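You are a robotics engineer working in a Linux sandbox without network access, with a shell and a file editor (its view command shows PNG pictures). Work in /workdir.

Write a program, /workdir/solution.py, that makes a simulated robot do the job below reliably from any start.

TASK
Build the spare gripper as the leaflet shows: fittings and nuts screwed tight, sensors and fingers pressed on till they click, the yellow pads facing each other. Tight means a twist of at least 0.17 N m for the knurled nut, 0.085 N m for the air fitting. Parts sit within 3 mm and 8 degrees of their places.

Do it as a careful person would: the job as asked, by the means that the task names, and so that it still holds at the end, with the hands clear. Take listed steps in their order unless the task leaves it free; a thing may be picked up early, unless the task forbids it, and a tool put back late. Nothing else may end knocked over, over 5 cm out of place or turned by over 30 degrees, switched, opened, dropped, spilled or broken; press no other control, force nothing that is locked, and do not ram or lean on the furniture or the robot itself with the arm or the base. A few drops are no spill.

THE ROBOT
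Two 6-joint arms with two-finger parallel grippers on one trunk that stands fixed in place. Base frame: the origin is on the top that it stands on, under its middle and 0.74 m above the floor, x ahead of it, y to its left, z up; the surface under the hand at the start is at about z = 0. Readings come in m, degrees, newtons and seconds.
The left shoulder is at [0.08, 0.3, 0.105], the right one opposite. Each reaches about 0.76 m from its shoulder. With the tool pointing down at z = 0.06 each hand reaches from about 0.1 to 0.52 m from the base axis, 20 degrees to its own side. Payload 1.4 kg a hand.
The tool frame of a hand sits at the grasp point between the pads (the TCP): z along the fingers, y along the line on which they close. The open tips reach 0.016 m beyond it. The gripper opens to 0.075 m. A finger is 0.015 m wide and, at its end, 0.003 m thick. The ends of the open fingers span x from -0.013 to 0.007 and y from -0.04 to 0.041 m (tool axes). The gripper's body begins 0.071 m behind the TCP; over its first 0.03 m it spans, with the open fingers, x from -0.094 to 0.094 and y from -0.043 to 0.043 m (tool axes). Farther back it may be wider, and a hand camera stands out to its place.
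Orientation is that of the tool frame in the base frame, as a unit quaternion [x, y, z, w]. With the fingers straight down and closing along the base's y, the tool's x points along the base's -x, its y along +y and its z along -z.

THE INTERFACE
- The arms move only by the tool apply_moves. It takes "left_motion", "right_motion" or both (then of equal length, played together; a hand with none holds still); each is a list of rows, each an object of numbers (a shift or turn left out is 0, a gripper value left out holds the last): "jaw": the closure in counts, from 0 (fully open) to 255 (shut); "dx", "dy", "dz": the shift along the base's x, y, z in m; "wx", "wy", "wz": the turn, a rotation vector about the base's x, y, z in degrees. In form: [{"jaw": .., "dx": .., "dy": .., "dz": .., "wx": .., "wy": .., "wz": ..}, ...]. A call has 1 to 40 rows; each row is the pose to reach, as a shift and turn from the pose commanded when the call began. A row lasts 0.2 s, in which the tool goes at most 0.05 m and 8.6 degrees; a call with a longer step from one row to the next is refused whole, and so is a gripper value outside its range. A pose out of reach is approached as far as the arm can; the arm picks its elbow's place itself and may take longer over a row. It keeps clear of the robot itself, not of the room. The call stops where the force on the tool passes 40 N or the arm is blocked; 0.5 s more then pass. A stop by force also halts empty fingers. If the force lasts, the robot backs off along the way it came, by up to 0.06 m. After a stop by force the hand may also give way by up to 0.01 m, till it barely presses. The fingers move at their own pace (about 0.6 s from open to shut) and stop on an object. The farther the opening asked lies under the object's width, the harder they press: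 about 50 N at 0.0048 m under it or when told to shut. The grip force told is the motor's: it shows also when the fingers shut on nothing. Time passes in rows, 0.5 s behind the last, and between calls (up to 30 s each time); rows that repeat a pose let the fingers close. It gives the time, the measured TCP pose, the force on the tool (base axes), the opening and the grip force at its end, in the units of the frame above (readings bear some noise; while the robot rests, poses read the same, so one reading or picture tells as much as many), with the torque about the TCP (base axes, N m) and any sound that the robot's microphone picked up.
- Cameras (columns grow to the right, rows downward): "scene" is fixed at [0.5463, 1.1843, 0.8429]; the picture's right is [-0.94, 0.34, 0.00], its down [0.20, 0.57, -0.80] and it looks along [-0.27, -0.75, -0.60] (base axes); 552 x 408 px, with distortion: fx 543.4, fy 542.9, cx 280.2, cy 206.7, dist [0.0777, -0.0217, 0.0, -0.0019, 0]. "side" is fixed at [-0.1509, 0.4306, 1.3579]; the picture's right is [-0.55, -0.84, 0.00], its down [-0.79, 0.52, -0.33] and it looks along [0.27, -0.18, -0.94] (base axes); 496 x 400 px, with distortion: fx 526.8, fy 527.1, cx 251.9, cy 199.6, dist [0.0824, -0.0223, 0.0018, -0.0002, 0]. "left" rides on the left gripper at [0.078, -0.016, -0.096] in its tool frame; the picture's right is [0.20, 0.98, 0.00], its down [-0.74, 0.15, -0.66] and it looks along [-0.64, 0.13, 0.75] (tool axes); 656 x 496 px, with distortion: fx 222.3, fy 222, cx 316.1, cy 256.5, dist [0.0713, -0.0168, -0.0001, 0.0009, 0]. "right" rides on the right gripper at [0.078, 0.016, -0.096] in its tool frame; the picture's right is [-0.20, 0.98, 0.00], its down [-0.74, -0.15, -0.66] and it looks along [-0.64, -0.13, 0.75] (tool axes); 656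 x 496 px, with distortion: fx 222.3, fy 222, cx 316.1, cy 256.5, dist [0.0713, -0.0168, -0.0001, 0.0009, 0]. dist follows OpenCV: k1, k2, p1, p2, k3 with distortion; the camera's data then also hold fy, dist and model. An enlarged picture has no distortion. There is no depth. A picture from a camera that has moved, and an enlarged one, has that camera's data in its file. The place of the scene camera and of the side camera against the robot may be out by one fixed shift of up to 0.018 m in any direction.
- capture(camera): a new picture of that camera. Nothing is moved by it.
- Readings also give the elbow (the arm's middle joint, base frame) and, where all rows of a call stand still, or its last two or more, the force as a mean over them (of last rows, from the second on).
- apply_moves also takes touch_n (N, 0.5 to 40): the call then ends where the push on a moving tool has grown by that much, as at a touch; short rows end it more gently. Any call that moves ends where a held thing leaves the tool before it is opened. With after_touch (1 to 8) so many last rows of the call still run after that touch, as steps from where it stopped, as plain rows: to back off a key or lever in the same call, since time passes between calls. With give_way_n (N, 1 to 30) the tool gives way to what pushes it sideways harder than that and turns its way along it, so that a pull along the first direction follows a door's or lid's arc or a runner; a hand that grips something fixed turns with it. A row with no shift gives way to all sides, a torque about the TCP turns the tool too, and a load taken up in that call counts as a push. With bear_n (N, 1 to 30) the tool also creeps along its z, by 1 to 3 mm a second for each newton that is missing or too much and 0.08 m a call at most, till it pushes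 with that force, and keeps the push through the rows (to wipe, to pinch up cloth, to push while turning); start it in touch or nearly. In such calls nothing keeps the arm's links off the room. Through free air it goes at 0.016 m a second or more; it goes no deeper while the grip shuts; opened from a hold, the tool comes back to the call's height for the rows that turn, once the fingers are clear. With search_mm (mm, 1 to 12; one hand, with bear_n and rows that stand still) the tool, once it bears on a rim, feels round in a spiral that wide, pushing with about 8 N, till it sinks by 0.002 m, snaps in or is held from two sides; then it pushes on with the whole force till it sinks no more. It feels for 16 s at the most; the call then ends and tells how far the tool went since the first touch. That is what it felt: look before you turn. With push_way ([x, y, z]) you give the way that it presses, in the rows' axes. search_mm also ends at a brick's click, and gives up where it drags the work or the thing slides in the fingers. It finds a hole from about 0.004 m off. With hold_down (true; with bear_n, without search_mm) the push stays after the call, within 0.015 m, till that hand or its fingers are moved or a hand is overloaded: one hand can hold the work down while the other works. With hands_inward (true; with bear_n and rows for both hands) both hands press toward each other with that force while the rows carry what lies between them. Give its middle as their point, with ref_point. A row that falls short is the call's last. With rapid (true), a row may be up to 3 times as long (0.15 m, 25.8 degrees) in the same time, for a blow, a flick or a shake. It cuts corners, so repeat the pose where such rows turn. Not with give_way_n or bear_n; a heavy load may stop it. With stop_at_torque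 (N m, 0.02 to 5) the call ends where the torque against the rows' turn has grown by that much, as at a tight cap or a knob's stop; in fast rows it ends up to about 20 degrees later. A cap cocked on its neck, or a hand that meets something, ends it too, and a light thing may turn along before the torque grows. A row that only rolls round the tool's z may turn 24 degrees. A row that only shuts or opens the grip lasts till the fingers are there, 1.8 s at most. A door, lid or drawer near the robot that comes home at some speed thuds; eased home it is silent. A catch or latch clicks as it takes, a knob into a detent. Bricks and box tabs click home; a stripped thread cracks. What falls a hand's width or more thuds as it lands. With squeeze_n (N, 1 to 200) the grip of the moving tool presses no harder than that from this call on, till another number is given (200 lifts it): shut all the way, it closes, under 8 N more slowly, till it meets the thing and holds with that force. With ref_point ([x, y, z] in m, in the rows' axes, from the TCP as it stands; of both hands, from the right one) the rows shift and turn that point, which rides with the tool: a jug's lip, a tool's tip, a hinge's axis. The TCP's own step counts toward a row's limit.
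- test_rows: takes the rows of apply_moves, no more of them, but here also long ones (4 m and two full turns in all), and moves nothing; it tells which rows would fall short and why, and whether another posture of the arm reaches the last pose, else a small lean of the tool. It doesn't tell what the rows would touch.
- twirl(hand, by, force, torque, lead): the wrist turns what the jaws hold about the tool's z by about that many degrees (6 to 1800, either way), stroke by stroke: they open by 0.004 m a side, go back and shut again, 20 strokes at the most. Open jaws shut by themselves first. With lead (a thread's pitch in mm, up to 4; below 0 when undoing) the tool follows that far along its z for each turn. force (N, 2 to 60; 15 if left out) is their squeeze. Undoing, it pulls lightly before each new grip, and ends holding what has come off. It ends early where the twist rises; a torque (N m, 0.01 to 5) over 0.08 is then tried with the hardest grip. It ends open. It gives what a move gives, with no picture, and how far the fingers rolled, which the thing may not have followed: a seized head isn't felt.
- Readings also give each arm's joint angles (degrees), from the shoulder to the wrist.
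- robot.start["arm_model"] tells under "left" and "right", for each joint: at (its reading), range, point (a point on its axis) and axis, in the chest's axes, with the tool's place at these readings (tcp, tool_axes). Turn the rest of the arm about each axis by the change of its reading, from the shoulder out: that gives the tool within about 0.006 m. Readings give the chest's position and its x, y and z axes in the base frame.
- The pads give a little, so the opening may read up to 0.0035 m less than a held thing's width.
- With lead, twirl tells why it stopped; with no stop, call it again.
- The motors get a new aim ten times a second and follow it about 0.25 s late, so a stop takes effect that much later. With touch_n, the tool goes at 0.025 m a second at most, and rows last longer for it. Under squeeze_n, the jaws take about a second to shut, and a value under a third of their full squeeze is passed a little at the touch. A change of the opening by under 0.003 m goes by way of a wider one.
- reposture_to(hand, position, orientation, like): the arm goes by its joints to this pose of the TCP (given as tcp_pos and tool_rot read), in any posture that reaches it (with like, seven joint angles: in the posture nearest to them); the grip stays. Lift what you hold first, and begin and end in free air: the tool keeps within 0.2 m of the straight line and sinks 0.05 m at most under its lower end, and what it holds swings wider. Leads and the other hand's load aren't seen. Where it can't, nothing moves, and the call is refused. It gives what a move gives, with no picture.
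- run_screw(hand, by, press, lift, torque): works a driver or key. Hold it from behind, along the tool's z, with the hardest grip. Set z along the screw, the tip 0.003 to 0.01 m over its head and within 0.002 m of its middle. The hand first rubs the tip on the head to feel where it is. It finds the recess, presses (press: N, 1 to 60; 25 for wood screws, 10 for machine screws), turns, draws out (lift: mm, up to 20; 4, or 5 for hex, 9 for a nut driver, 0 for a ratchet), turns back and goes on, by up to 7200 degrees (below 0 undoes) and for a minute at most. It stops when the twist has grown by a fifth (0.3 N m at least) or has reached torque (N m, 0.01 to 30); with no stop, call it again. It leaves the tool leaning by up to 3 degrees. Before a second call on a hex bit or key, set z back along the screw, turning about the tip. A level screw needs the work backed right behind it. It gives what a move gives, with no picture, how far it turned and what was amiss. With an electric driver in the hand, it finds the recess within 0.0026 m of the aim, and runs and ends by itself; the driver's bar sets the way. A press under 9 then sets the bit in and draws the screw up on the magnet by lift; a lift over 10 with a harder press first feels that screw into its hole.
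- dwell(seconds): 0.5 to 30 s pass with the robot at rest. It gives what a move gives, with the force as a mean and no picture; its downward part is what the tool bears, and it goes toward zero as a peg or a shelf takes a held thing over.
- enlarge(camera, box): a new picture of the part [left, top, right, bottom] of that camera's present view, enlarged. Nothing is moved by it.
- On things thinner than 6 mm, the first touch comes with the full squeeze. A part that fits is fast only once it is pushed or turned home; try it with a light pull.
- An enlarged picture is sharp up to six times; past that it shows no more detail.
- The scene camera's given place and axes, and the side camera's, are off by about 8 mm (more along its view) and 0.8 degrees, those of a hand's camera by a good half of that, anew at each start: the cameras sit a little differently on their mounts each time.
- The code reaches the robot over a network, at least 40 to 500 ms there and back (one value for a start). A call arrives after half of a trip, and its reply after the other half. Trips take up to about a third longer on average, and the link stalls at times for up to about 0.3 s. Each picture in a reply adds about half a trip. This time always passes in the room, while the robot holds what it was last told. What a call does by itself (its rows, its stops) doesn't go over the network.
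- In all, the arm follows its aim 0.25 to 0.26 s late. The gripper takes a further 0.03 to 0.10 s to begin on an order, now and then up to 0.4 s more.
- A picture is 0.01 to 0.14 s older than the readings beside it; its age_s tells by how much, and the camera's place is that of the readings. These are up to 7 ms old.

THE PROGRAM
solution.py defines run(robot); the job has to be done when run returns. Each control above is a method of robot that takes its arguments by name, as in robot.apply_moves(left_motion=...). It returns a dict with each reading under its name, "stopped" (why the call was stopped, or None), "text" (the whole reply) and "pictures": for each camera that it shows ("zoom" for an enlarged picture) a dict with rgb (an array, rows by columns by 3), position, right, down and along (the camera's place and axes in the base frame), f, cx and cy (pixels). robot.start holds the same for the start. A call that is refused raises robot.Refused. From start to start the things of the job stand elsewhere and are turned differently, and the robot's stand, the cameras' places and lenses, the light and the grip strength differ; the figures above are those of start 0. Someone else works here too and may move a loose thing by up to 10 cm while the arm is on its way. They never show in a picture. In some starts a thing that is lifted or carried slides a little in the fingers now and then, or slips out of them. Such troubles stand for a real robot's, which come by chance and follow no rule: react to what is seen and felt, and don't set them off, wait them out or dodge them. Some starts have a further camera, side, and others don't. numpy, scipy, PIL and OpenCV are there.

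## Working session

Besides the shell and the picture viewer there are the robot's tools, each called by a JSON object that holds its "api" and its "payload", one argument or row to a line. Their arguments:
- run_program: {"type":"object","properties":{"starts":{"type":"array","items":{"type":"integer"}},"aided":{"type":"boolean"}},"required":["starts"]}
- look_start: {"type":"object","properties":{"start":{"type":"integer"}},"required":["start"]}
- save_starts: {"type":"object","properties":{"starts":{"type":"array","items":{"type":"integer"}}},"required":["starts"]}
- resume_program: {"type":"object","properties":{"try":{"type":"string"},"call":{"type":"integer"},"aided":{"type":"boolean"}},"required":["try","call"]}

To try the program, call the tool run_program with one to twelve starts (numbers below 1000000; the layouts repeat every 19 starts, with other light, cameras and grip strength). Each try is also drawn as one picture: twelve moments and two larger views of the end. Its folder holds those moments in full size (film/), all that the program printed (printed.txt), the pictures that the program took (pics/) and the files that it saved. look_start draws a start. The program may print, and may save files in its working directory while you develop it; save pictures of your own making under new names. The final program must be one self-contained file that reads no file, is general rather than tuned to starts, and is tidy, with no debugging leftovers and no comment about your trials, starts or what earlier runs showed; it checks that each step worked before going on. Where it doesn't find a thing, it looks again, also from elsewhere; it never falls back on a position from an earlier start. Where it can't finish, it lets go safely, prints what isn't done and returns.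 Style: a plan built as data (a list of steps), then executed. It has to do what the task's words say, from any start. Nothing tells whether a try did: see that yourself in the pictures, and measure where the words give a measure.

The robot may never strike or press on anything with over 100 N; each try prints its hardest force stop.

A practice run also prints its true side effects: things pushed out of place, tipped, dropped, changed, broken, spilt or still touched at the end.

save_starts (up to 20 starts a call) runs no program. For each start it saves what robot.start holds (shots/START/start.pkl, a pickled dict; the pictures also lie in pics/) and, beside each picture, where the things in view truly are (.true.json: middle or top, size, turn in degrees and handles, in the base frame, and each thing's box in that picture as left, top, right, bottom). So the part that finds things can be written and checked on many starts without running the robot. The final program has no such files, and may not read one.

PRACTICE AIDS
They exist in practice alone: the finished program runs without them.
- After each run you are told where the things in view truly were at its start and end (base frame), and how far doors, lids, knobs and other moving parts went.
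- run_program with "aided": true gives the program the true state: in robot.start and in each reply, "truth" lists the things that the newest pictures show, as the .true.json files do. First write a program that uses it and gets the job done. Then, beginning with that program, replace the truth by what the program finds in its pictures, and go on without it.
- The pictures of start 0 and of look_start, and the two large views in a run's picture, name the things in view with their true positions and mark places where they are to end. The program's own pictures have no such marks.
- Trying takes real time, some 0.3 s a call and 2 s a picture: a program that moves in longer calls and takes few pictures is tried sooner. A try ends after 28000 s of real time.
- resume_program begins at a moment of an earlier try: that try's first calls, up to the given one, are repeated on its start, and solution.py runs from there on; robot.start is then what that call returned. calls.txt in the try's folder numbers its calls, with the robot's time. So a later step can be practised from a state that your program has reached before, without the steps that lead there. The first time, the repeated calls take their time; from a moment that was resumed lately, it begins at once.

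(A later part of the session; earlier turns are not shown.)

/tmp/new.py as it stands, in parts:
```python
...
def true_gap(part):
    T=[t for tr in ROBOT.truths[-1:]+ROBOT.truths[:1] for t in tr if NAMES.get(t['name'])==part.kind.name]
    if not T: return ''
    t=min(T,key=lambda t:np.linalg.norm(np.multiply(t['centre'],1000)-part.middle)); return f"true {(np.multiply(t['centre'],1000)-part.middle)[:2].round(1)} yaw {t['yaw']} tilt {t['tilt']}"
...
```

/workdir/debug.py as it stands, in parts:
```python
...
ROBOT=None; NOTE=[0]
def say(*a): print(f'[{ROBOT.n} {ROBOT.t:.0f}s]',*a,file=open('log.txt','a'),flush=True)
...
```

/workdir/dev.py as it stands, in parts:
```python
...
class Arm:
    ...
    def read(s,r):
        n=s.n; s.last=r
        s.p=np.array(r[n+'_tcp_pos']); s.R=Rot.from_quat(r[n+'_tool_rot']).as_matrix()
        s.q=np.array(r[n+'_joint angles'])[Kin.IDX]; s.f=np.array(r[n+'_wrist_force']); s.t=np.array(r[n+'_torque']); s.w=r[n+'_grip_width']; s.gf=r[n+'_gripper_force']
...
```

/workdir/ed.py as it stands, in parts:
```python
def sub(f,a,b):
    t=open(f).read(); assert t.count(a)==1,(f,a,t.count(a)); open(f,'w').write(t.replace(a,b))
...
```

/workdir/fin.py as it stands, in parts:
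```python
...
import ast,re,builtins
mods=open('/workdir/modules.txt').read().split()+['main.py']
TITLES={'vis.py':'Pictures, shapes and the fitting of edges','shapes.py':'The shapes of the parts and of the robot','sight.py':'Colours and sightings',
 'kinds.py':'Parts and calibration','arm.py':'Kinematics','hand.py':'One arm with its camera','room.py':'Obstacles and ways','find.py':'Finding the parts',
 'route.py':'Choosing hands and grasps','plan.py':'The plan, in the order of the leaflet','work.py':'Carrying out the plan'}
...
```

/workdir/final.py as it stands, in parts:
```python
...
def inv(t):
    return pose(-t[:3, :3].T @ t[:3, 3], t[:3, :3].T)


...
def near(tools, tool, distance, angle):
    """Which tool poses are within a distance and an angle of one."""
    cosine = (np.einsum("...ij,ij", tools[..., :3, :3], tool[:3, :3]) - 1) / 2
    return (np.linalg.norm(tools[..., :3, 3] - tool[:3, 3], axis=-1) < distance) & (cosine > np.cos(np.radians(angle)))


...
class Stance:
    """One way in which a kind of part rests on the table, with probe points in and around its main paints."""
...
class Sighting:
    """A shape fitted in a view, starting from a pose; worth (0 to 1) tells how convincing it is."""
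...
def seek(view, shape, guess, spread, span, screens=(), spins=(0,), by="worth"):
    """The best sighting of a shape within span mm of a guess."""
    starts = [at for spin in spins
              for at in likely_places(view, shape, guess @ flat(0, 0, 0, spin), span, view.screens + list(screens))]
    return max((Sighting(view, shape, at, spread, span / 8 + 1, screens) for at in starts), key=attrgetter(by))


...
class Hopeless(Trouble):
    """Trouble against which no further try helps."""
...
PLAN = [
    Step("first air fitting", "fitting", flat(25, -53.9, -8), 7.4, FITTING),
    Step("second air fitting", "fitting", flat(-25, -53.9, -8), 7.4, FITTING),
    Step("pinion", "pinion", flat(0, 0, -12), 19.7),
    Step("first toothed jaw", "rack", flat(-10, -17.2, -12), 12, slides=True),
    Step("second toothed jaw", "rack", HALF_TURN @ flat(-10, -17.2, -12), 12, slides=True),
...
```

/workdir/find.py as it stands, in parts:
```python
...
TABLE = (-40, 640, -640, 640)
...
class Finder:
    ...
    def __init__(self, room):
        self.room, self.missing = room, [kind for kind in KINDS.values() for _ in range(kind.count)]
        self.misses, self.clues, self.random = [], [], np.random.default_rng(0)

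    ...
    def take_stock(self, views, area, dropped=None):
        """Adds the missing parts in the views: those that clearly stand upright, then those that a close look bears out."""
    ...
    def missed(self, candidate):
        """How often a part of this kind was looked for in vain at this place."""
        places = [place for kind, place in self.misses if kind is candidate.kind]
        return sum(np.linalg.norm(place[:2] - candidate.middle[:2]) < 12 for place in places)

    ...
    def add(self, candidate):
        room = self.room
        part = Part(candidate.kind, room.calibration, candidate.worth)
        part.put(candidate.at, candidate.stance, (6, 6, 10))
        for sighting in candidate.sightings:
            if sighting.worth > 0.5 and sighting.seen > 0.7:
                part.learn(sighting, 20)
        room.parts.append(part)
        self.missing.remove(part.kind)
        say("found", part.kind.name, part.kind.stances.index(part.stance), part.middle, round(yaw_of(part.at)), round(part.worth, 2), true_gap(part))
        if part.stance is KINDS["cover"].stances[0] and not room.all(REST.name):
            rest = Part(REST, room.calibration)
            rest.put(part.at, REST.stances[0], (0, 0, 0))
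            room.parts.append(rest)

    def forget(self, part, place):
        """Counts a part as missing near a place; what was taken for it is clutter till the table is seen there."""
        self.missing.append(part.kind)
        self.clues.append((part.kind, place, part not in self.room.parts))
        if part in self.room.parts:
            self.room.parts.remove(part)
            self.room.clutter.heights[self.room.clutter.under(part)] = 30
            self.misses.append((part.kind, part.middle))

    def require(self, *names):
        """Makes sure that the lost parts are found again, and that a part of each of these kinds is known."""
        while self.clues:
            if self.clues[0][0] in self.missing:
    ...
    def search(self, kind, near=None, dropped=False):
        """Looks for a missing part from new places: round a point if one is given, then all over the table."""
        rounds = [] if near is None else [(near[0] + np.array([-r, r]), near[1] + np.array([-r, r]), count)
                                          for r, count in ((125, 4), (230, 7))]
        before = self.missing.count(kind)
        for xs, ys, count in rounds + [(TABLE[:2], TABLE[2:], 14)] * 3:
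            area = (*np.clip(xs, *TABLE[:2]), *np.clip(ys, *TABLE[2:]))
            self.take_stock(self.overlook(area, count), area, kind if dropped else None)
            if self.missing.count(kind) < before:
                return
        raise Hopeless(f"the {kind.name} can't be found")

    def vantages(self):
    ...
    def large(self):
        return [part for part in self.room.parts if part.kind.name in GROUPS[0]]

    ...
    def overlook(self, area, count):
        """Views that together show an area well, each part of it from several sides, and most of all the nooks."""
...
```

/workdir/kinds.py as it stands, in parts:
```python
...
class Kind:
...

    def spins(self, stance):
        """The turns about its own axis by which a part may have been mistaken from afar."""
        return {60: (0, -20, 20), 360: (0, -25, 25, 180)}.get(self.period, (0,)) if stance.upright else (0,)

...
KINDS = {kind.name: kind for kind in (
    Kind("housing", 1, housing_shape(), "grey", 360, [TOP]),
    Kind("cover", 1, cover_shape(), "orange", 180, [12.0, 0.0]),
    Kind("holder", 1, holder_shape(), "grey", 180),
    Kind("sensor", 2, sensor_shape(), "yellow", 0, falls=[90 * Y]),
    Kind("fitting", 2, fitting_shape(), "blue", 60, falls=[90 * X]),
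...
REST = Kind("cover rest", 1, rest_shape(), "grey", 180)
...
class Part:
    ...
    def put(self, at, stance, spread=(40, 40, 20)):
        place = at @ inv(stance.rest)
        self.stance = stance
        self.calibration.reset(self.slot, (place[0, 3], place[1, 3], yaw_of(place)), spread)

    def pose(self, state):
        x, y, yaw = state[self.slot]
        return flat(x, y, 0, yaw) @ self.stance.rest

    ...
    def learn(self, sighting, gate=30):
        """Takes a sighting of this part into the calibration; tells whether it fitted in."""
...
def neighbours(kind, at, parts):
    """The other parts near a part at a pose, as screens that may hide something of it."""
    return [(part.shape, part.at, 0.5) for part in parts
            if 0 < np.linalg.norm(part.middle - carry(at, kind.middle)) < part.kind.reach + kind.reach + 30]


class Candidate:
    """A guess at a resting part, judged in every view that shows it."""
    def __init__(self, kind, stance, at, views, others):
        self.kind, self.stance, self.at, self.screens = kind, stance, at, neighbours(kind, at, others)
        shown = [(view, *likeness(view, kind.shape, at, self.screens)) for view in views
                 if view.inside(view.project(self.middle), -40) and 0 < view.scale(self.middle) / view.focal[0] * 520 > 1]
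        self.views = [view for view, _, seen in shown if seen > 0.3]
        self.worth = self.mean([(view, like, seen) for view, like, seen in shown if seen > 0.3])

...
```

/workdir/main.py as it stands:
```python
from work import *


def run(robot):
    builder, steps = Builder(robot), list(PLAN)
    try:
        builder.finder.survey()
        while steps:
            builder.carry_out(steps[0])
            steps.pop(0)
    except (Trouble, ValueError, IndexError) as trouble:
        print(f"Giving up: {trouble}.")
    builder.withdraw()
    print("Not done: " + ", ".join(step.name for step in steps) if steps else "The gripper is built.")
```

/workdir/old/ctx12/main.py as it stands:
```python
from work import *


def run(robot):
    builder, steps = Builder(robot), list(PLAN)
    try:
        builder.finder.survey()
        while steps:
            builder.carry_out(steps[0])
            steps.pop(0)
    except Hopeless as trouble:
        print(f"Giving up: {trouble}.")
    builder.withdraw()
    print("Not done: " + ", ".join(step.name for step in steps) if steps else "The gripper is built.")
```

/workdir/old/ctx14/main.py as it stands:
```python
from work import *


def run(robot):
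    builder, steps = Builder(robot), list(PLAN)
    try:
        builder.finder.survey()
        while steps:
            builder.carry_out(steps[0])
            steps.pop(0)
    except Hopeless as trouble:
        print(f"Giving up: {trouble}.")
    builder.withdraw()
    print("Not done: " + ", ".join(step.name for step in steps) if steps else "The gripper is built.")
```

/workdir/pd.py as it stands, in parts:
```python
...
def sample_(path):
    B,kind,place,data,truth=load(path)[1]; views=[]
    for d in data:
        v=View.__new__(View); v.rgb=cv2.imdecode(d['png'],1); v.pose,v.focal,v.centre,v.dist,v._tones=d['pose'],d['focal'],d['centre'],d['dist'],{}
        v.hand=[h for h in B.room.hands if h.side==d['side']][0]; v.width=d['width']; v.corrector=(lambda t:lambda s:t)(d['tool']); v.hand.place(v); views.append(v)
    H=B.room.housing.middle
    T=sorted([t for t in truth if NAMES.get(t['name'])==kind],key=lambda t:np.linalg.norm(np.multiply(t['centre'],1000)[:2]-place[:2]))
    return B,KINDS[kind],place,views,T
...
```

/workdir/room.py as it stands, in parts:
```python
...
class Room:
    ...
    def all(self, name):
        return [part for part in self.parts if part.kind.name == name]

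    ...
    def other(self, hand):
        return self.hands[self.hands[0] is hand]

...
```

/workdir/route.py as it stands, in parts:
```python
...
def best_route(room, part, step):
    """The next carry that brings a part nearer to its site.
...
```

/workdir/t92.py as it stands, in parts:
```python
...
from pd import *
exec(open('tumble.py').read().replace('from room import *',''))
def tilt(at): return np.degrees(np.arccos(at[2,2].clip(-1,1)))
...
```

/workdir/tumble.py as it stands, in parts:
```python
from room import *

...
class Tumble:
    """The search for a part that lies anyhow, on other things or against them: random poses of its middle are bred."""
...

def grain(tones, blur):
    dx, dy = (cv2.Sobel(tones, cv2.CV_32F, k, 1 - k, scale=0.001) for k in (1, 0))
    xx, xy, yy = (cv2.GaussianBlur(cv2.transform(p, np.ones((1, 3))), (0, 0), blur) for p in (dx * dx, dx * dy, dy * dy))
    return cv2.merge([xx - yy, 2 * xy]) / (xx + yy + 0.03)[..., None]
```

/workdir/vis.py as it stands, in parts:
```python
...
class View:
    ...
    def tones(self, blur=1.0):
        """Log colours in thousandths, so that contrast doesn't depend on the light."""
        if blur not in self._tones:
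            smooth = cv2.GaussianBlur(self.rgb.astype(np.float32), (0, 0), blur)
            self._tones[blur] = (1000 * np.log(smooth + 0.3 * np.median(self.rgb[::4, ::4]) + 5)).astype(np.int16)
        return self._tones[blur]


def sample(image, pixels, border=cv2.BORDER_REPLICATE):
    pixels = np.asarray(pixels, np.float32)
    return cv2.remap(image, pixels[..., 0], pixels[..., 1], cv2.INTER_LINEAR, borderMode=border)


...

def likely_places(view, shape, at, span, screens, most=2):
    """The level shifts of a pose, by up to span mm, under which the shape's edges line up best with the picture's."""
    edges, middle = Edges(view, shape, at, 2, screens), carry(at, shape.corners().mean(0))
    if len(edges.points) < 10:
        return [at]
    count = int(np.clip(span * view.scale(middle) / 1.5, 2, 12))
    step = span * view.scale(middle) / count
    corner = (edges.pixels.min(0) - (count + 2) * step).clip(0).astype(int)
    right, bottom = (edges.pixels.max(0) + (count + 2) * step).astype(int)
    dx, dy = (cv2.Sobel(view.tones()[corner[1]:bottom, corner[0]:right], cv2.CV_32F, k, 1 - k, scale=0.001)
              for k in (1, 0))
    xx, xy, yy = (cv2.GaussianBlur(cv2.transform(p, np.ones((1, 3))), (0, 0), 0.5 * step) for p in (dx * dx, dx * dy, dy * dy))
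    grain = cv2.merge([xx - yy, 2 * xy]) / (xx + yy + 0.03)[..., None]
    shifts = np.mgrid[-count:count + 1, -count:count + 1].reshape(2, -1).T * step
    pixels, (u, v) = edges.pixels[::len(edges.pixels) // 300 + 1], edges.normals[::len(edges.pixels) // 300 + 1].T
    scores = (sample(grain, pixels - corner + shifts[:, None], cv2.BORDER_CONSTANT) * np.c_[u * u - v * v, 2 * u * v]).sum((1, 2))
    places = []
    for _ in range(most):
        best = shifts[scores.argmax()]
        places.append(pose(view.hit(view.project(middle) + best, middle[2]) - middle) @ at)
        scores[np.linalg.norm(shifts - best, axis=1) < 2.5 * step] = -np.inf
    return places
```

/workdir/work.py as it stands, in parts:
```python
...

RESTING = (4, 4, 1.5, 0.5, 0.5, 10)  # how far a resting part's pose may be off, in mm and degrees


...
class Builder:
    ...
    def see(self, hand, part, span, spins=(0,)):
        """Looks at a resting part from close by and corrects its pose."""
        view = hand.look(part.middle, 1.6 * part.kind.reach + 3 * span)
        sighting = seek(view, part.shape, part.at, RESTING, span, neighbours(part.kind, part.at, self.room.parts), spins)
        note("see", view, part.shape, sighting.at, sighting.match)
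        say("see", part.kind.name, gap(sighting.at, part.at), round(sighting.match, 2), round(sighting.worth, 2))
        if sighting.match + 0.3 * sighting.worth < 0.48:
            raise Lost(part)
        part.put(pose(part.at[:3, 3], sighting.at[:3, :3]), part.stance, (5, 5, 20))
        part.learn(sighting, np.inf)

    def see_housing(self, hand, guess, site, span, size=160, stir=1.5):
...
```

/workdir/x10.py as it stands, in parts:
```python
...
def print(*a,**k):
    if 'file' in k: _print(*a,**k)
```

```bash
cd /workdir && python3 - <<'E'
from ed import *
t=open('tumble.py').read(); t=t[:t.index('\n\ndef grain')]; open('tumble.py','w').write(t)
sub('vis.py','''def likely_places(''','''def grain(tones, blur):
    """For each pixel, how clearly an edge runs through it, as a vector at twice the angle of the edge's normal."""
    dx, dy = (cv2.Sobel(tones, cv2.CV_32F, k, 1 - k, scale=0.001) for k in (1, 0))
    xx, xy, yy = (cv2.GaussianBlur(cv2.transform(p, np.ones((1, 3))), (0, 0), blur) for p in (dx * dx, dx * dy, dy * dy))
    return cv2.merge([xx - yy, 2 * xy]) / (xx + yy + 0.03)[..., None]


def likely_places(''')
sub('vis.py','''    dx, dy = (cv2.Sobel(view.tones()[corner[1]:bottom, corner[0]:right], cv2.CV_32F, k, 1 - k, scale=0.001)
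              for k in (1, 0))
    xx, xy, yy = (cv2.GaussianBlur(cv2.transform(p, np.ones((1, 3))), (0, 0), 0.5 * step) for p in (dx * dx, dx * dy, dy * dy))
    grain = cv2.merge([xx - yy, 2 * xy]) / (xx + yy + 0.03)[..., None]
''','''    field = grain(view.tones()[corner[1]:bottom, corner[0]:right], 0.5 * step)
''')
sub('vis.py','sample(grain, pixels','sample(field, pixels')
sub('kinds.py','''    def spins(self, stance):''','''    def odd_stance(self, at):
        """The stance of a part that has come to rest at a pose on other things or against them."""
        return Stance(self.shape, self.stances[0].coats, pose(-at[:3, 3] * (1, 1, 0)) @ at, 0)

    def spins(self, stance):''')
sub('find.py','from room import *','from tumble import *')
sub('find.py','self.misses, self.clues, self.random = [], [], np.random.default_rng(0)','self.misses, self.clues, self.falls, self.random = [], [], {}, np.random.default_rng(0)')
sub('find.py','say("found", part.kind.name, part.kind.stances.index(part.stance),','say("found", part.kind.name, (part.kind.stances + [part.stance]).index(part.stance),')
sub('find.py','''            self.misses.append((part.kind, part.middle))

''','''            self.misses.append((part.kind, part.middle))
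        else:
            self.falls[part.kind] = place

''')
sub('find.py','''        for xs, ys, count in rounds + [(TABLE[:2], TABLE[2:], 14)] * 3:
            area = (*np.clip(xs, *TABLE[:2]), *np.clip(ys, *TABLE[2:]))
            self.take_stock(self.overlook(area, count), area, kind if dropped else None)
            if self.missing.count(kind) < before:
                return
        raise Hopeless(f"the {kind.name} can't be found")
''','''        for index, (xs, ys, count) in enumerate(rounds + [(TABLE[:2], TABLE[2:], 14)] * 3):
            area = (*np.clip(xs, *TABLE[:2]), *np.clip(ys, *TABLE[2:]))
            self.take_stock(self.overlook(area, count), area, kind if dropped else None)
            if self.missing.count(kind) < before or index % 2 and kind in self.falls and self.rummage(kind, self.falls[kind]):
                return
        raise Hopeless(f"the {kind.name} can't be found")

    def rummage(self, kind, near):
        """Looks for a part that fell near a point and lies anyhow, first on the large things; tells whether it was found."""
        room = self.room
        for x, y, _ in [part.middle for part in self.large() + room.all(REST.name)] + [near]:
            if np.hypot(x - near[0], y - near[1]) > 260:
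                continue
            area = x - 110, x + 110, y - 110, y + 110
            views, found = self.steadied(self.overlook(area, 6)), []
            for score, at in Tumble(kind, views, room, area, self.random).best():
                candidate = Candidate(kind, kind.odd_stance(at), at, [], room.parts)
                matches = [Sighting(view, kind.shape, at, (1, 1, 1, 2, 2, 2), 1.5, candidate.screens).match for view in views]
                candidate.worth = (score + sum(sorted(matches)[-3:]) / 3) / 2 - 0.15 * self.missed(candidate)
                found.append(candidate)
            best = max(found, key=attrgetter("worth"))
            say("rummage", kind.name, (round(x), round(y)), "->", best.middle, round(np.degrees(np.arccos(best.at[2, 2]))), round(best.worth, 2), true_gap(best))
            if best.worth > 0.82:
                self.add(best)
                return True

    def steadied(self, views):
        """Corrects the pose of each view that shows the housing, so that the views agree closely."""
        housing = self.room.housing
        for view in views:
            sighting = seek(view, housing.shape, housing.at, (3, 3, 3, 1, 1, 3), 8, by="match")
            if sighting.match > 0.45:
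                shift = housing.at @ inv(sighting.at)
                view.pose, view.screens = shift @ view.pose, [(shape, shift @ at, grow) for shape, at, grow in view.screens]
        return views
''')
sub('kinds.py','''        self.kind, self.stance, self.at, self.screens = kind, stance, at, neighbours(kind, at, others)
''','''        self.kind, self.stance, self.at, self.screens = kind, stance, at, neighbours(kind, at, others)
        self.sightings = []
''')
sub('work.py','''RESTING = (4, 4, 1.5, 0.5, 0.5, 10)  # how far a resting part's pose may be off, in mm and degrees
''','''RESTING, LEANING = (4, 4, 1.5, 0.5, 0.5, 10), (4, 4, 2.5, 3, 3, 5)  # how far a part's pose may be off, in mm and degrees
''')
sub('work.py','''        sighting = seek(view, part.shape, part.at, RESTING, span, neighbours(part.kind, part.at, self.room.parts), spins)
''','''        screens, odd = neighbours(part.kind, part.at, self.room.parts), part.stance not in part.kind.stances
        sighting = (seek(view, part.shape, part.at, LEANING, span / 2, screens, by="match") if odd else
                    seek(view, part.shape, part.at, RESTING, span, screens, spins))
''')
sub('work.py','''        part.put(pose(part.at[:3, 3], sighting.at[:3, :3]), part.stance, (5, 5, 20))
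        part.learn(sighting, np.inf)
''','''        if odd:
            part.put(sighting.at, part.kind.odd_stance(sighting.at), (0, 0, 0))
        else:
            part.put(pose(part.at[:3, 3], sighting.at[:3, :3]), part.stance, (5, 5, 20))
            part.learn(sighting, np.inf)
''')
sub('fin.py',"'find.py':'Finding the parts'","'tumble.py':'Parts in odd poses','find.py':'Finding the parts'")
m=open('modules.txt').read().replace('room.py','room.py tumble.py'); open('modules.txt','w').write(m)
E
cat modules.txt; grep -n "def placed" -A3 room.py; ./mk.py x5.py; cat > t93.py <<'E'
import sys,time
from pd import *
QUIET[0]=False
for a in sys.argv[1:]:
    n,i,*other=a.split('/'); p=f'runs/038_start{n}/ck_drop{i}.pk'
    B,kind,place,views,T=sample_(p); H=B.room.housing
    if other: kind=KINDS[other[0]]
    F=B.finder; F.overlook=lambda area,count: views; F.large=lambda:[H]; F.missing.append(kind); ROBOT.truths=[T]
    B.room.parts=[q for q in B.room.parts if q.kind is not REST]
    t0=time.process_time(); print(a,end=' ')
    F.large=lambda:[]
    if F.rummage(kind,H.middle):
        part=B.room.parts[-1]; step=PLAN[int(i)]; r=best_route(B.room,part,step)
        print('     route %.0f'%r.cost,r.hand.side,'via' if r.stance else 'direct','%.0fs'%(time.process_time()-t0),flush=True)
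E
export OMP_NUM_THREADS=1; (python3 t93.py 328/4 328/5 329/4 329/5 331/4 335/0/rack 335/0/dowel 333/7 338/7 > v/o1.txt 2>&1 & python3 t93.py 338/4 338/5 334/7/rack 334/7/dowel 335/0 332/8 332/13 339/10 336/7 > v/o2.txt 2>&1; wait); cat v/o1.txt v/o2.txt | sed -E 's/ +/ /g' | grep -v found
```

```text
geo.py vis.py shapes.py sight.py kinds.py arm.py hand.py room.py tumble.py find.py route.py plan.py work.py
20:def placed(tools, balls):
21-    centres = balls[:, :3] @ tools[:, :3, :3].transpose(0, 2, 1) + tools[:, None, :3, 3]
22-    return np.concatenate([centres, 0 * centres[..., :1] + balls[:, 3:]], -1)
23-
328/4 rummage rack (381, 207) -> [374.67 223.36 43.08] 63 0.85 true [ 1.3 -6.4] yaw -107.0 tilt 65
 route 100 left via 46s
328/5 rummage dowel (381, 207) -> [423.18 155.27 52.99] 3 1.02 true [-0.2 -5.3] yaw -158.0 tilt 0
 route 5 left direct 44s
329/4 rummage rack (361, -193) -> [ 318.13 -153.43 44.72] 95 0.87 true [-1.1 0.4] yaw 92.0 tilt 90
 route 107 right via 45s
329/5 rummage dowel (361, -193) -> [ 329.14 -128.36 50.9 ] 94 0.79 true [ -1.1 -120.6] yaw 16.0 tilt 89
331/4 rummage rack (176, -6) -> [187.05 34.59 56.25] 1 0.87 true [ 0.9 -1.6] yaw -168.0 tilt 0
 route 14 left direct 43s
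335/0/rack rummage rack (351, 186) -> [386.27 175.71 30.89] 143 0.7 
335/0/dowel rummage dowel (351, 186) -> [329.75 143.99 47.33] 104 0.76 
333/7 rummage cover (248, 296) -> [281.74 313.76 54.04] 27 1.34 true [0.3 0.2] yaw 177.0 tilt 26
 route inf left direct 48s
338/7 rummage cover (358, 3) -> [340.79 47.67 51.86] 22 1.31 true [0.2 0.3] yaw 78.0 tilt 24
 route inf left direct 41s
338/4 rummage rack (358, 3) -> [354.03 18.81 42.11] 75 0.92 true [1. 1.2] yaw -114.0 tilt 69
 route 101 right via 45s
338/5 rummage dowel (358, 3) -> [340.87 22.18 46.24] 93 0.85 true [86.1 15.8] yaw 108.0 tilt 90
 route 117 right via 45s
334/7/rack rummage rack (310, 105) -> [335.28 103.57 53.48] 8 0.69 
334/7/dowel rummage dowel (310, 105) -> [329.52 122.81 42.85] 130 0.73 
335/0 rummage fitting (351, 186) -> [326.76 147.91 48.94] 89 0.91 true [0.2 1.1] yaw -94.0 tilt 90
 route 88 left via 44s
332/8 rummage nut (362, 106) -> [345.52 55.9 55.77] 177 1.15 true [ 1.5 -1.9] yaw 136.0 tilt 180
 route 157 left via 46s
332/13 rummage finger (362, 106) -> [345.77 121.61 67.18] 88 1.19 true [ 2.2 -2.6] yaw 37.0 tilt 89
 route inf left direct 47s
339/10 rummage sensor (332, 71) -> [295.28 36.36 56.29] 54 1.11 true [-0.3 -1.4] yaw 159.0 tilt 56
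 route 27 right direct 46s
336/7 rummage cover (266, 84) -> [268.27 84.63 41.75] 0 1.2 true [-2.3 0.4] yaw -39.0 tilt 0
 route 21 left direct 42s
```

```bash
cd /workdir && cat modules.txt && wc -l $(cat modules.txt) main.py && cat tumble.py && cat route.py
```

```text
geo.py vis.py shapes.py sight.py kinds.py arm.py hand.py room.py tumble.py find.py route.py plan.py work.py
    73 geo.py
   267 vis.py
   103 shapes.py
   227 sight.py
   196 kinds.py
    77 arm.py
   225 hand.py
   191 room.py
   101 tumble.py
   228 find.py
   130 route.py
    47 plan.py
   455 work.py
    14 main.py
  2334 total
from room import *

ALIKE = {"black": ("black", "slate", "yellow"), "steel": ("grey", "slate", "steel", "chrome")}  # paints taken for one another
LEDGES = (0, 12, 26, TOP, TOP + 8)  # the heights of the level faces on which a part can land


def shaken(poses, random, shift, angle):
    """Poses shifted and turned at random about their origins, each by about so much."""
    poses, noise = poses.copy(), random.normal(size=(2, len(poses), 3))
    poses[:, :3, 3] += noise[0] * shift[:, None]
    poses[:, :3, :3] = Rotation.from_rotvec(noise[1] * angle[:, None], degrees=True).as_matrix() @ poses[:, :3, :3]
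    return poses


def moved(poses, points):
    return points @ poses[:, :3, :3].transpose(0, 2, 1) + poses[:, None, :3, 3]


class Tumble:
    """The search for a part that lies anyhow, on other things or against them: random poses of its middle are bred."""
    CELL = 3

    def __init__(self, kind, views, room, area, random):
        self.kind, self.views, self.area, self.random = kind, views, np.array(area), random
        shape, coats = kind.shape, kind.stances[0].coats
        cloud = random.uniform(shape.corners().min(0), shape.corners().max(0), (4000, 3))
        self.body = np.float32(cloud[shape.distance(cloud, coats) < -0.3][:24] - kind.middle)
        self.ways = Rotation.random(150, random_state=0).apply(Z)
        self.edges = np.float32([self.edges_from(kind.middle + 250 * way) for way in self.ways])
        self.maps = [self.signs(view, coats, room.parts) for view in views]
        x0, x1, y0, y1 = self.area + (-60, 60, -60, 60)
        grid = np.moveaxis(np.mgrid[x0:x1:self.CELL, y0:y1:self.CELL, -6:120:self.CELL], 0, -1)
        self.corner = grid[0, 0, 0]
        self.space = np.where(room.clutter.distance(grid) > 0, np.minimum(room.distance(grid), grid[..., 2]), -5)

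    def edges_from(self, eye):
        """Short pieces of the edges that show from a place."""
        points, tangents = self.kind.shape.outline(eye)
        shown = np.flatnonzero(~self.kind.shape.hides(eye, points))
        shown = shown[np.linspace(0, len(shown) - 1, 40).astype(int)]
        return np.array([points[shown], points[shown] + tangents[shown]]) - self.kind.middle

    @staticmethod
    def signs(view, coats, parts):
        """For each pixel: the paint and the grain of the edges, both as far as no known part explains them, and its weight."""
        alike, lines = np.zeros((2, *view.rgb.shape[:2]), np.uint8)
        values = {coat: int(coat in ALIKE.get(coats[0], coats)) for coat in (*COATS, "steel", "chrome")}
        for part in parts:
            silhouette(view, part.shape, part.at, alike, values)
            lines[tuple(Edges(view, part.shape, part.at, 2).pixels.round().astype(int).T[::-1])] = 1
        paint = sum(map(view.paints.share, coats)) * (1 - 0.6 * grown(alike, 2))
        maps = np.dstack([paint, grain(view.tones(), 1.0) * ~grown(lines, 2)[..., None], np.ones(paint.shape)])
        return np.float32(maps * view.paints.free[..., None])

    def gaps(self, points):
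        """How far points are from the table and the known things; negative inside."""
        cells = np.clip(((points - self.corner) / self.CELL).round().astype(int), 0, np.subtract(self.space.shape, 1))
        return self.space[tuple(np.moveaxis(cells, -1, 0))]

    def scores(self, poses, blur):
        totals = np.zeros((4, len(poses)))
        for view, maps in zip(self.views, self.maps):
            maps, seen = cv2.GaussianBlur(maps, (0, 0), blur), np.float32(inv(view.pose) @ poses)
            edges = self.edges[((seen[:, None, :3, 3] @ seen[:, :3, :3])[:, 0] @ self.ways.T).argmin(1)]
            body, start, end = (local[..., :2] / local[..., 2:].clip(30) * np.float32(view.focal) + np.float32(view.centre)
                                for local in (moved(seen, points) for points in (self.body, edges[:, 0], edges[:, 1])))
            inside, rim = (sample(maps, pixels, cv2.BORDER_CONSTANT) for pixels in (body, start))
            u, v = np.moveaxis(end - start, -1, 0)
            along = (rim[..., 1] * (v * v - u * u) - rim[..., 2] * 2 * u * v) / (u * u + v * v + 0.05)
            totals += [inside[..., 0].mean(1), inside[..., 3].mean(1), along.mean(1), rim[..., 3].mean(1)]
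        sunk = (self.gaps(moved(poses, self.body)) < -1.5).mean(1)
        aloft = self.gaps(moved(poses, self.edges[:3, 0, ::2].reshape(-1, 3))).min(1) - 4
        astray = np.abs(poses[:, :2, 3] - poses[:, :2, 3].clip(self.area[::2], self.area[1::2])).max(1)
        return totals[0] / (totals[1] + 0.7) + 2 * totals[2] / (totals[3] + 0.7) - sunk - 0.03 * (aloft.clip(0) + astray)

    def throws(self):
        """Random poses on the table and on the things in the area: in one of the part's stances, or leaning."""
        random = self.random
        feet = np.c_[random.uniform(self.area[::2], self.area[1::2], (200000, 2)), random.choice(LEDGES, 200000)]
        feet = feet[(np.abs(self.gaps(feet)) < 2) & (random.random(len(feet)) < np.where(feet[:, 2], 1, 0.2))][:30000]
        rests = np.array([stance.rest @ pose(self.kind.middle) for stance in self.kind.stances])
        poses, leaning = rests[random.integers(len(rests), size=len(feet))], random.random(len(feet)) < 0.5
        poses[:, :3, :3] = Rotation.from_rotvec(np.outer(random.uniform(0, 7, len(feet)), Z)).as_matrix() @ poses[:, :3, :3]
        poses[:, :3, 3] = feet + np.outer(poses[:, 2, 3] + 8 * leaning, Z)
        return shaken(poses, random, 8 * leaning, 25 * leaning)

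    def best(self):
        """The likeliest poses of the part at different places, each with its score, the best first."""
        poses = [self.throws() for _ in range(12)]
        scores, poses = np.concatenate([self.scores(some, 2.0) for some in poses]), np.concatenate(poses)
        for size, count, blur in np.geomspace((1, 1500, 2.5), (0.06, 30, 1), 22):
            order = np.argsort(-scores)
            places = np.c_[poses[order, :3, 3] / 4, poses[order, 2, :3] * 3].round()
            parents = poses[order[np.sort(np.unique(places, axis=0, return_index=True)[1])[:int(count)]]]
            shares = size * self.random.random((len(parents), 12000 // len(parents)))
            shares[:, 0] = 0
            brood = shaken(np.repeat(parents, shares.shape[1], 0), self.random, 6 * shares.ravel(),
                           300 / self.kind.reach ** 0.8 * shares.ravel())
            scores = self.scores(brood, blur).reshape(shares.shape)
            poses, scores = brood.reshape(*shares.shape, 4, 4)[range(len(parents)), scores.argmax(1)], scores.max(1)
        return [(scores[i], poses[i] @ pose(-self.kind.middle)) for i in np.argsort(-scores)]
from find import *

LEANS = np.array([0, 7, -7, 15, -15, 25, -25, 35, -35, 45, -45, 90, -90, 135, -135])
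TIPS = np.array([(4, 0, 15.5, 1), (-4, 0, 15.5, 1), (6.5, 0, 12.8, 1)])  # corners of the fingertips in the tool's frame
RELAY = 25.0  # the cost of setting a part down on the way


class Grip:
    """How a kind of part is held: the point between the pads and its width there.

    It can be held at a yaw of every pitch degrees, and has that width at every flats degrees.
    Raised by hover, the fingertips are clear of its top.
    """

    def __init__(self, point, width, pitch=15, flats=15, alike=True, hover=28):
        self.point, self.width, self.alike, self.hover, self.opening = point, width, alike, hover, min(width + 16, OPEN)
        yaws = np.arange(0, 360, pitch)
        self.askew = yaws % flats > 0
        self.tools = np.array([[upright(point, yaw, lean) @ pose(-10 * Z) for yaw in yaws] for lean in LEANS])

    def on(self, at):
        """The tool poses on a part at a pose, raised a little where the fingertips would touch the table."""
        tools = at @ self.tools
        tools[..., 2, 3] += (1.5 - (tools[..., 2, :] @ TIPS.T).min(-1)).clip(0, 5)
        return tools

    def merged(self, costs):
        """Costs by hand, lean and yaw, without the yaw where the part is alike at all of them."""
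        return costs.min(-1, keepdims=True) if self.alike else costs


GRIPS = {"fitting": Grip((0, 0, 19), 18, flats=60), "pinion": Grip((0, 0, 20), 13.8), "dowel": Grip((0, 0, 24), 10),
         "nut": Grip((0, 0, 14), 24), "sensor": Grip((0, 0, 28), 16, hover=31), "cover": Grip((0, 0, 7), 56, 180),
         "rack": Grip((-26, 0, 30), 9, 90, alike=False), "finger": Grip((0, 7.85, 30), 21.5, 90, 180, alike=False, hover=48)}


def grasp_costs(room, kind, at, rise, opening, skip=None, leans=180):
    """By hand, lean and yaw: how awkward it is to hold a part at a pose and to lift it straight up by rise."""
    tools = GRIPS[kind.name].on(at)
    costs = np.full((2,) + tools.shape[:2], np.inf)
    for hand, cost in zip(room.hands, costs):
        margin = np.minimum(hand.margin(tools), hand.margin(pose(Z * rise) @ tools))
        slant = np.degrees(np.arccos(-tools[..., 2, 2].clip(-1, 1)))
        fair = (margin > 0.5) & (slant < 50) & (np.abs(LEANS)[:, None] <= leans) & (np.abs(tools[..., 2, 1]) < 0.3)
        if fair.any():
            clear, height = room.clearance(hand, tools[fair], opening, skip)
            bearing, roll = hand.chain.posture(tools[fair])[0][:, (0, 5)].T
            cost[fair] = (0.25 * slant[fair] + 20 * np.abs(tools[fair][:, 2, 1]) + 0.1 * (-hand.sign * bearing - 60).clip(0)
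                          + 0.3 * (10 - margin[fair]).clip(0) + 0.01 * np.abs(roll) + (np.abs(roll) - 105).clip(0)
                          + 0.06 * (14 - clear).clip(0) ** 2 + np.where(clear < 0, 40, 0)
                          + np.where((clear < -12) | (height < 0), np.inf, 0))
        cost += room.aversion(hand, tools)
    return costs


def site_costs(room, step):
    """The same for a part on its way into the assembly; a screw wants room to turn, and is worth a detour."""
    grip, at = GRIPS[step.kind], room.housing.at @ step.site
    costs = grasp_costs(room, KINDS[step.kind], at, step.entry + 4, grip.width + step.play, leans=25)
    if step.thread:
        roomy = (costs < 40) & (np.array([hand.margin(grip.on(at)) for hand in room.hands]) > 4)
        free = np.cumprod([np.roll(roomy, i, -1) for i in range(9)], 0).sum(0)
        costs = costs + 2 * (9 - free) + np.where(free < 3, 30, 0)
        return 3.5 * (costs - min(costs.min(), 99))
    return np.where(grip.askew, np.inf, costs)


def eased(room, hand, part, grasp):
    """A grasp, shifted and turned a little where that keeps the fingers farther from the neighbours."""
    turns = (0, 5, -5) if part.stance.upright and not part.kind.period else (0,)
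    options = [(part.at @ flat(0, 0, 0, by) @ grasp, shift, by) for shift in (0, 1.5, -1.5, 3, -3) for by in turns]
    tools = np.array([pose(shift * unit(np.cross(Z, tool[:3, 1]))) @ tool for tool, shift, _ in options])
    clear = room.clearance(hand, tools, GRIPS[part.kind.name].opening, part)[0]
    merit = np.minimum(clear, 5) - [0.2 * abs(shift) + 0.02 * abs(by) for _, shift, by in options]
    return tools[np.nan_to_num(merit, nan=-99).argmax()]


def free_rests(room, part):
    """Poses in which the part could be set down: open spots for either hand and for both, at several turns."""
    spots = np.mgrid[130:400:15, -360:361:15, 10:11].reshape(3, -1).T.astype(float)
    space = room.distance(spots, part) - part.kind.reach
    merit = np.minimum(space, 55) - 0.05 * np.abs(spots[:, 0] - 250) - 100 * (space < 6)
    chosen = []
    for lane in (-220, -60, 60, 220):
        best = np.argmax(merit - 0.12 * np.abs(spots[:, 1] - lane))
        chosen += [spots[best]] * int(space[best] > 6)
        merit[np.linalg.norm(spots - spots[best], axis=1) < 60] -= 30
    stances = [min((s for s in part.kind.stances if s.upright), key=lambda s: s.rest[2, 3])]
    if not part.stance.upright:
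        stances += [s for s in part.kind.stances if abs(s.rest[2, 2]) < 0.5]
    return [(flat(x, y, 0, yaw) @ pose(-carry(stance.rest, part.kind.middle) * (1, 1, 0)) @ stance.rest, stance)
            for x, y, _ in chosen for stance in stances
            for yaw in range(0, part.kind.period or 360, 45) if not (yaw and stance.upright and part.kind.period < 90)]


Route = namedtuple("Route", "cost hand grasp goal stance")


def plan_route(room, part, step):
    route = best_route(room, part, step)
    if np.isinf(route.cost):
        raise Lost(part)
    return route


def best_route(room, part, step):
    """The next carry that brings a part nearer to its site.

    It gives the hand, the tool's pose on the part, and the part's goal: on the table in a stance, else in the housing.
    """
    grip = GRIPS[part.kind.name]
    here = grasp_costs(room, part.kind, part.at, 10, grip.opening, part)
    for hand, cost in zip(room.hands, here):
        cost -= 5 * near(grip.on(part.at), hand.tool, 70, 9)
    here[..., grip.askew & part.stance.upright] = np.inf
    ends = [(step.site, None, site_costs(room, step))]
    onward = np.array([0.0])
    if (grip.merged(here) + grip.merged(ends[0][2])).min() > RELAY:
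        ends += [(at, stance, grasp_costs(room, part.kind, at, 10, grip.opening, part)) for at, stance in free_rests(room, part)]
        onward = np.r_[0, np.full(len(ends) - 1, np.inf)]
    costs = np.array([grip.merged(cost) for _, _, cost in ends])
    for _ in range(3):
        held = (costs + onward[:, None, None, None]).min(0)
        onward[1:] = RELAY + (costs[1:] + held).min((1, 2, 3))
    totals = costs + onward[:, None, None, None] + grip.merged(here)
    end, side, lean, yaw = np.unravel_index(totals.argmin(), totals.shape)
    goal, stance, there = ends[end]
    first, last = (here[side, lean].argmin(), there[side, lean].argmin()) if grip.alike else (yaw, yaw)
    return Route(totals.min(), room.hands[side], inv(part.at) @ grip.on(part.at)[lean, first],
                 goal @ grip.tools[lean, last] @ inv(grip.tools[lean, first]), stance)
```

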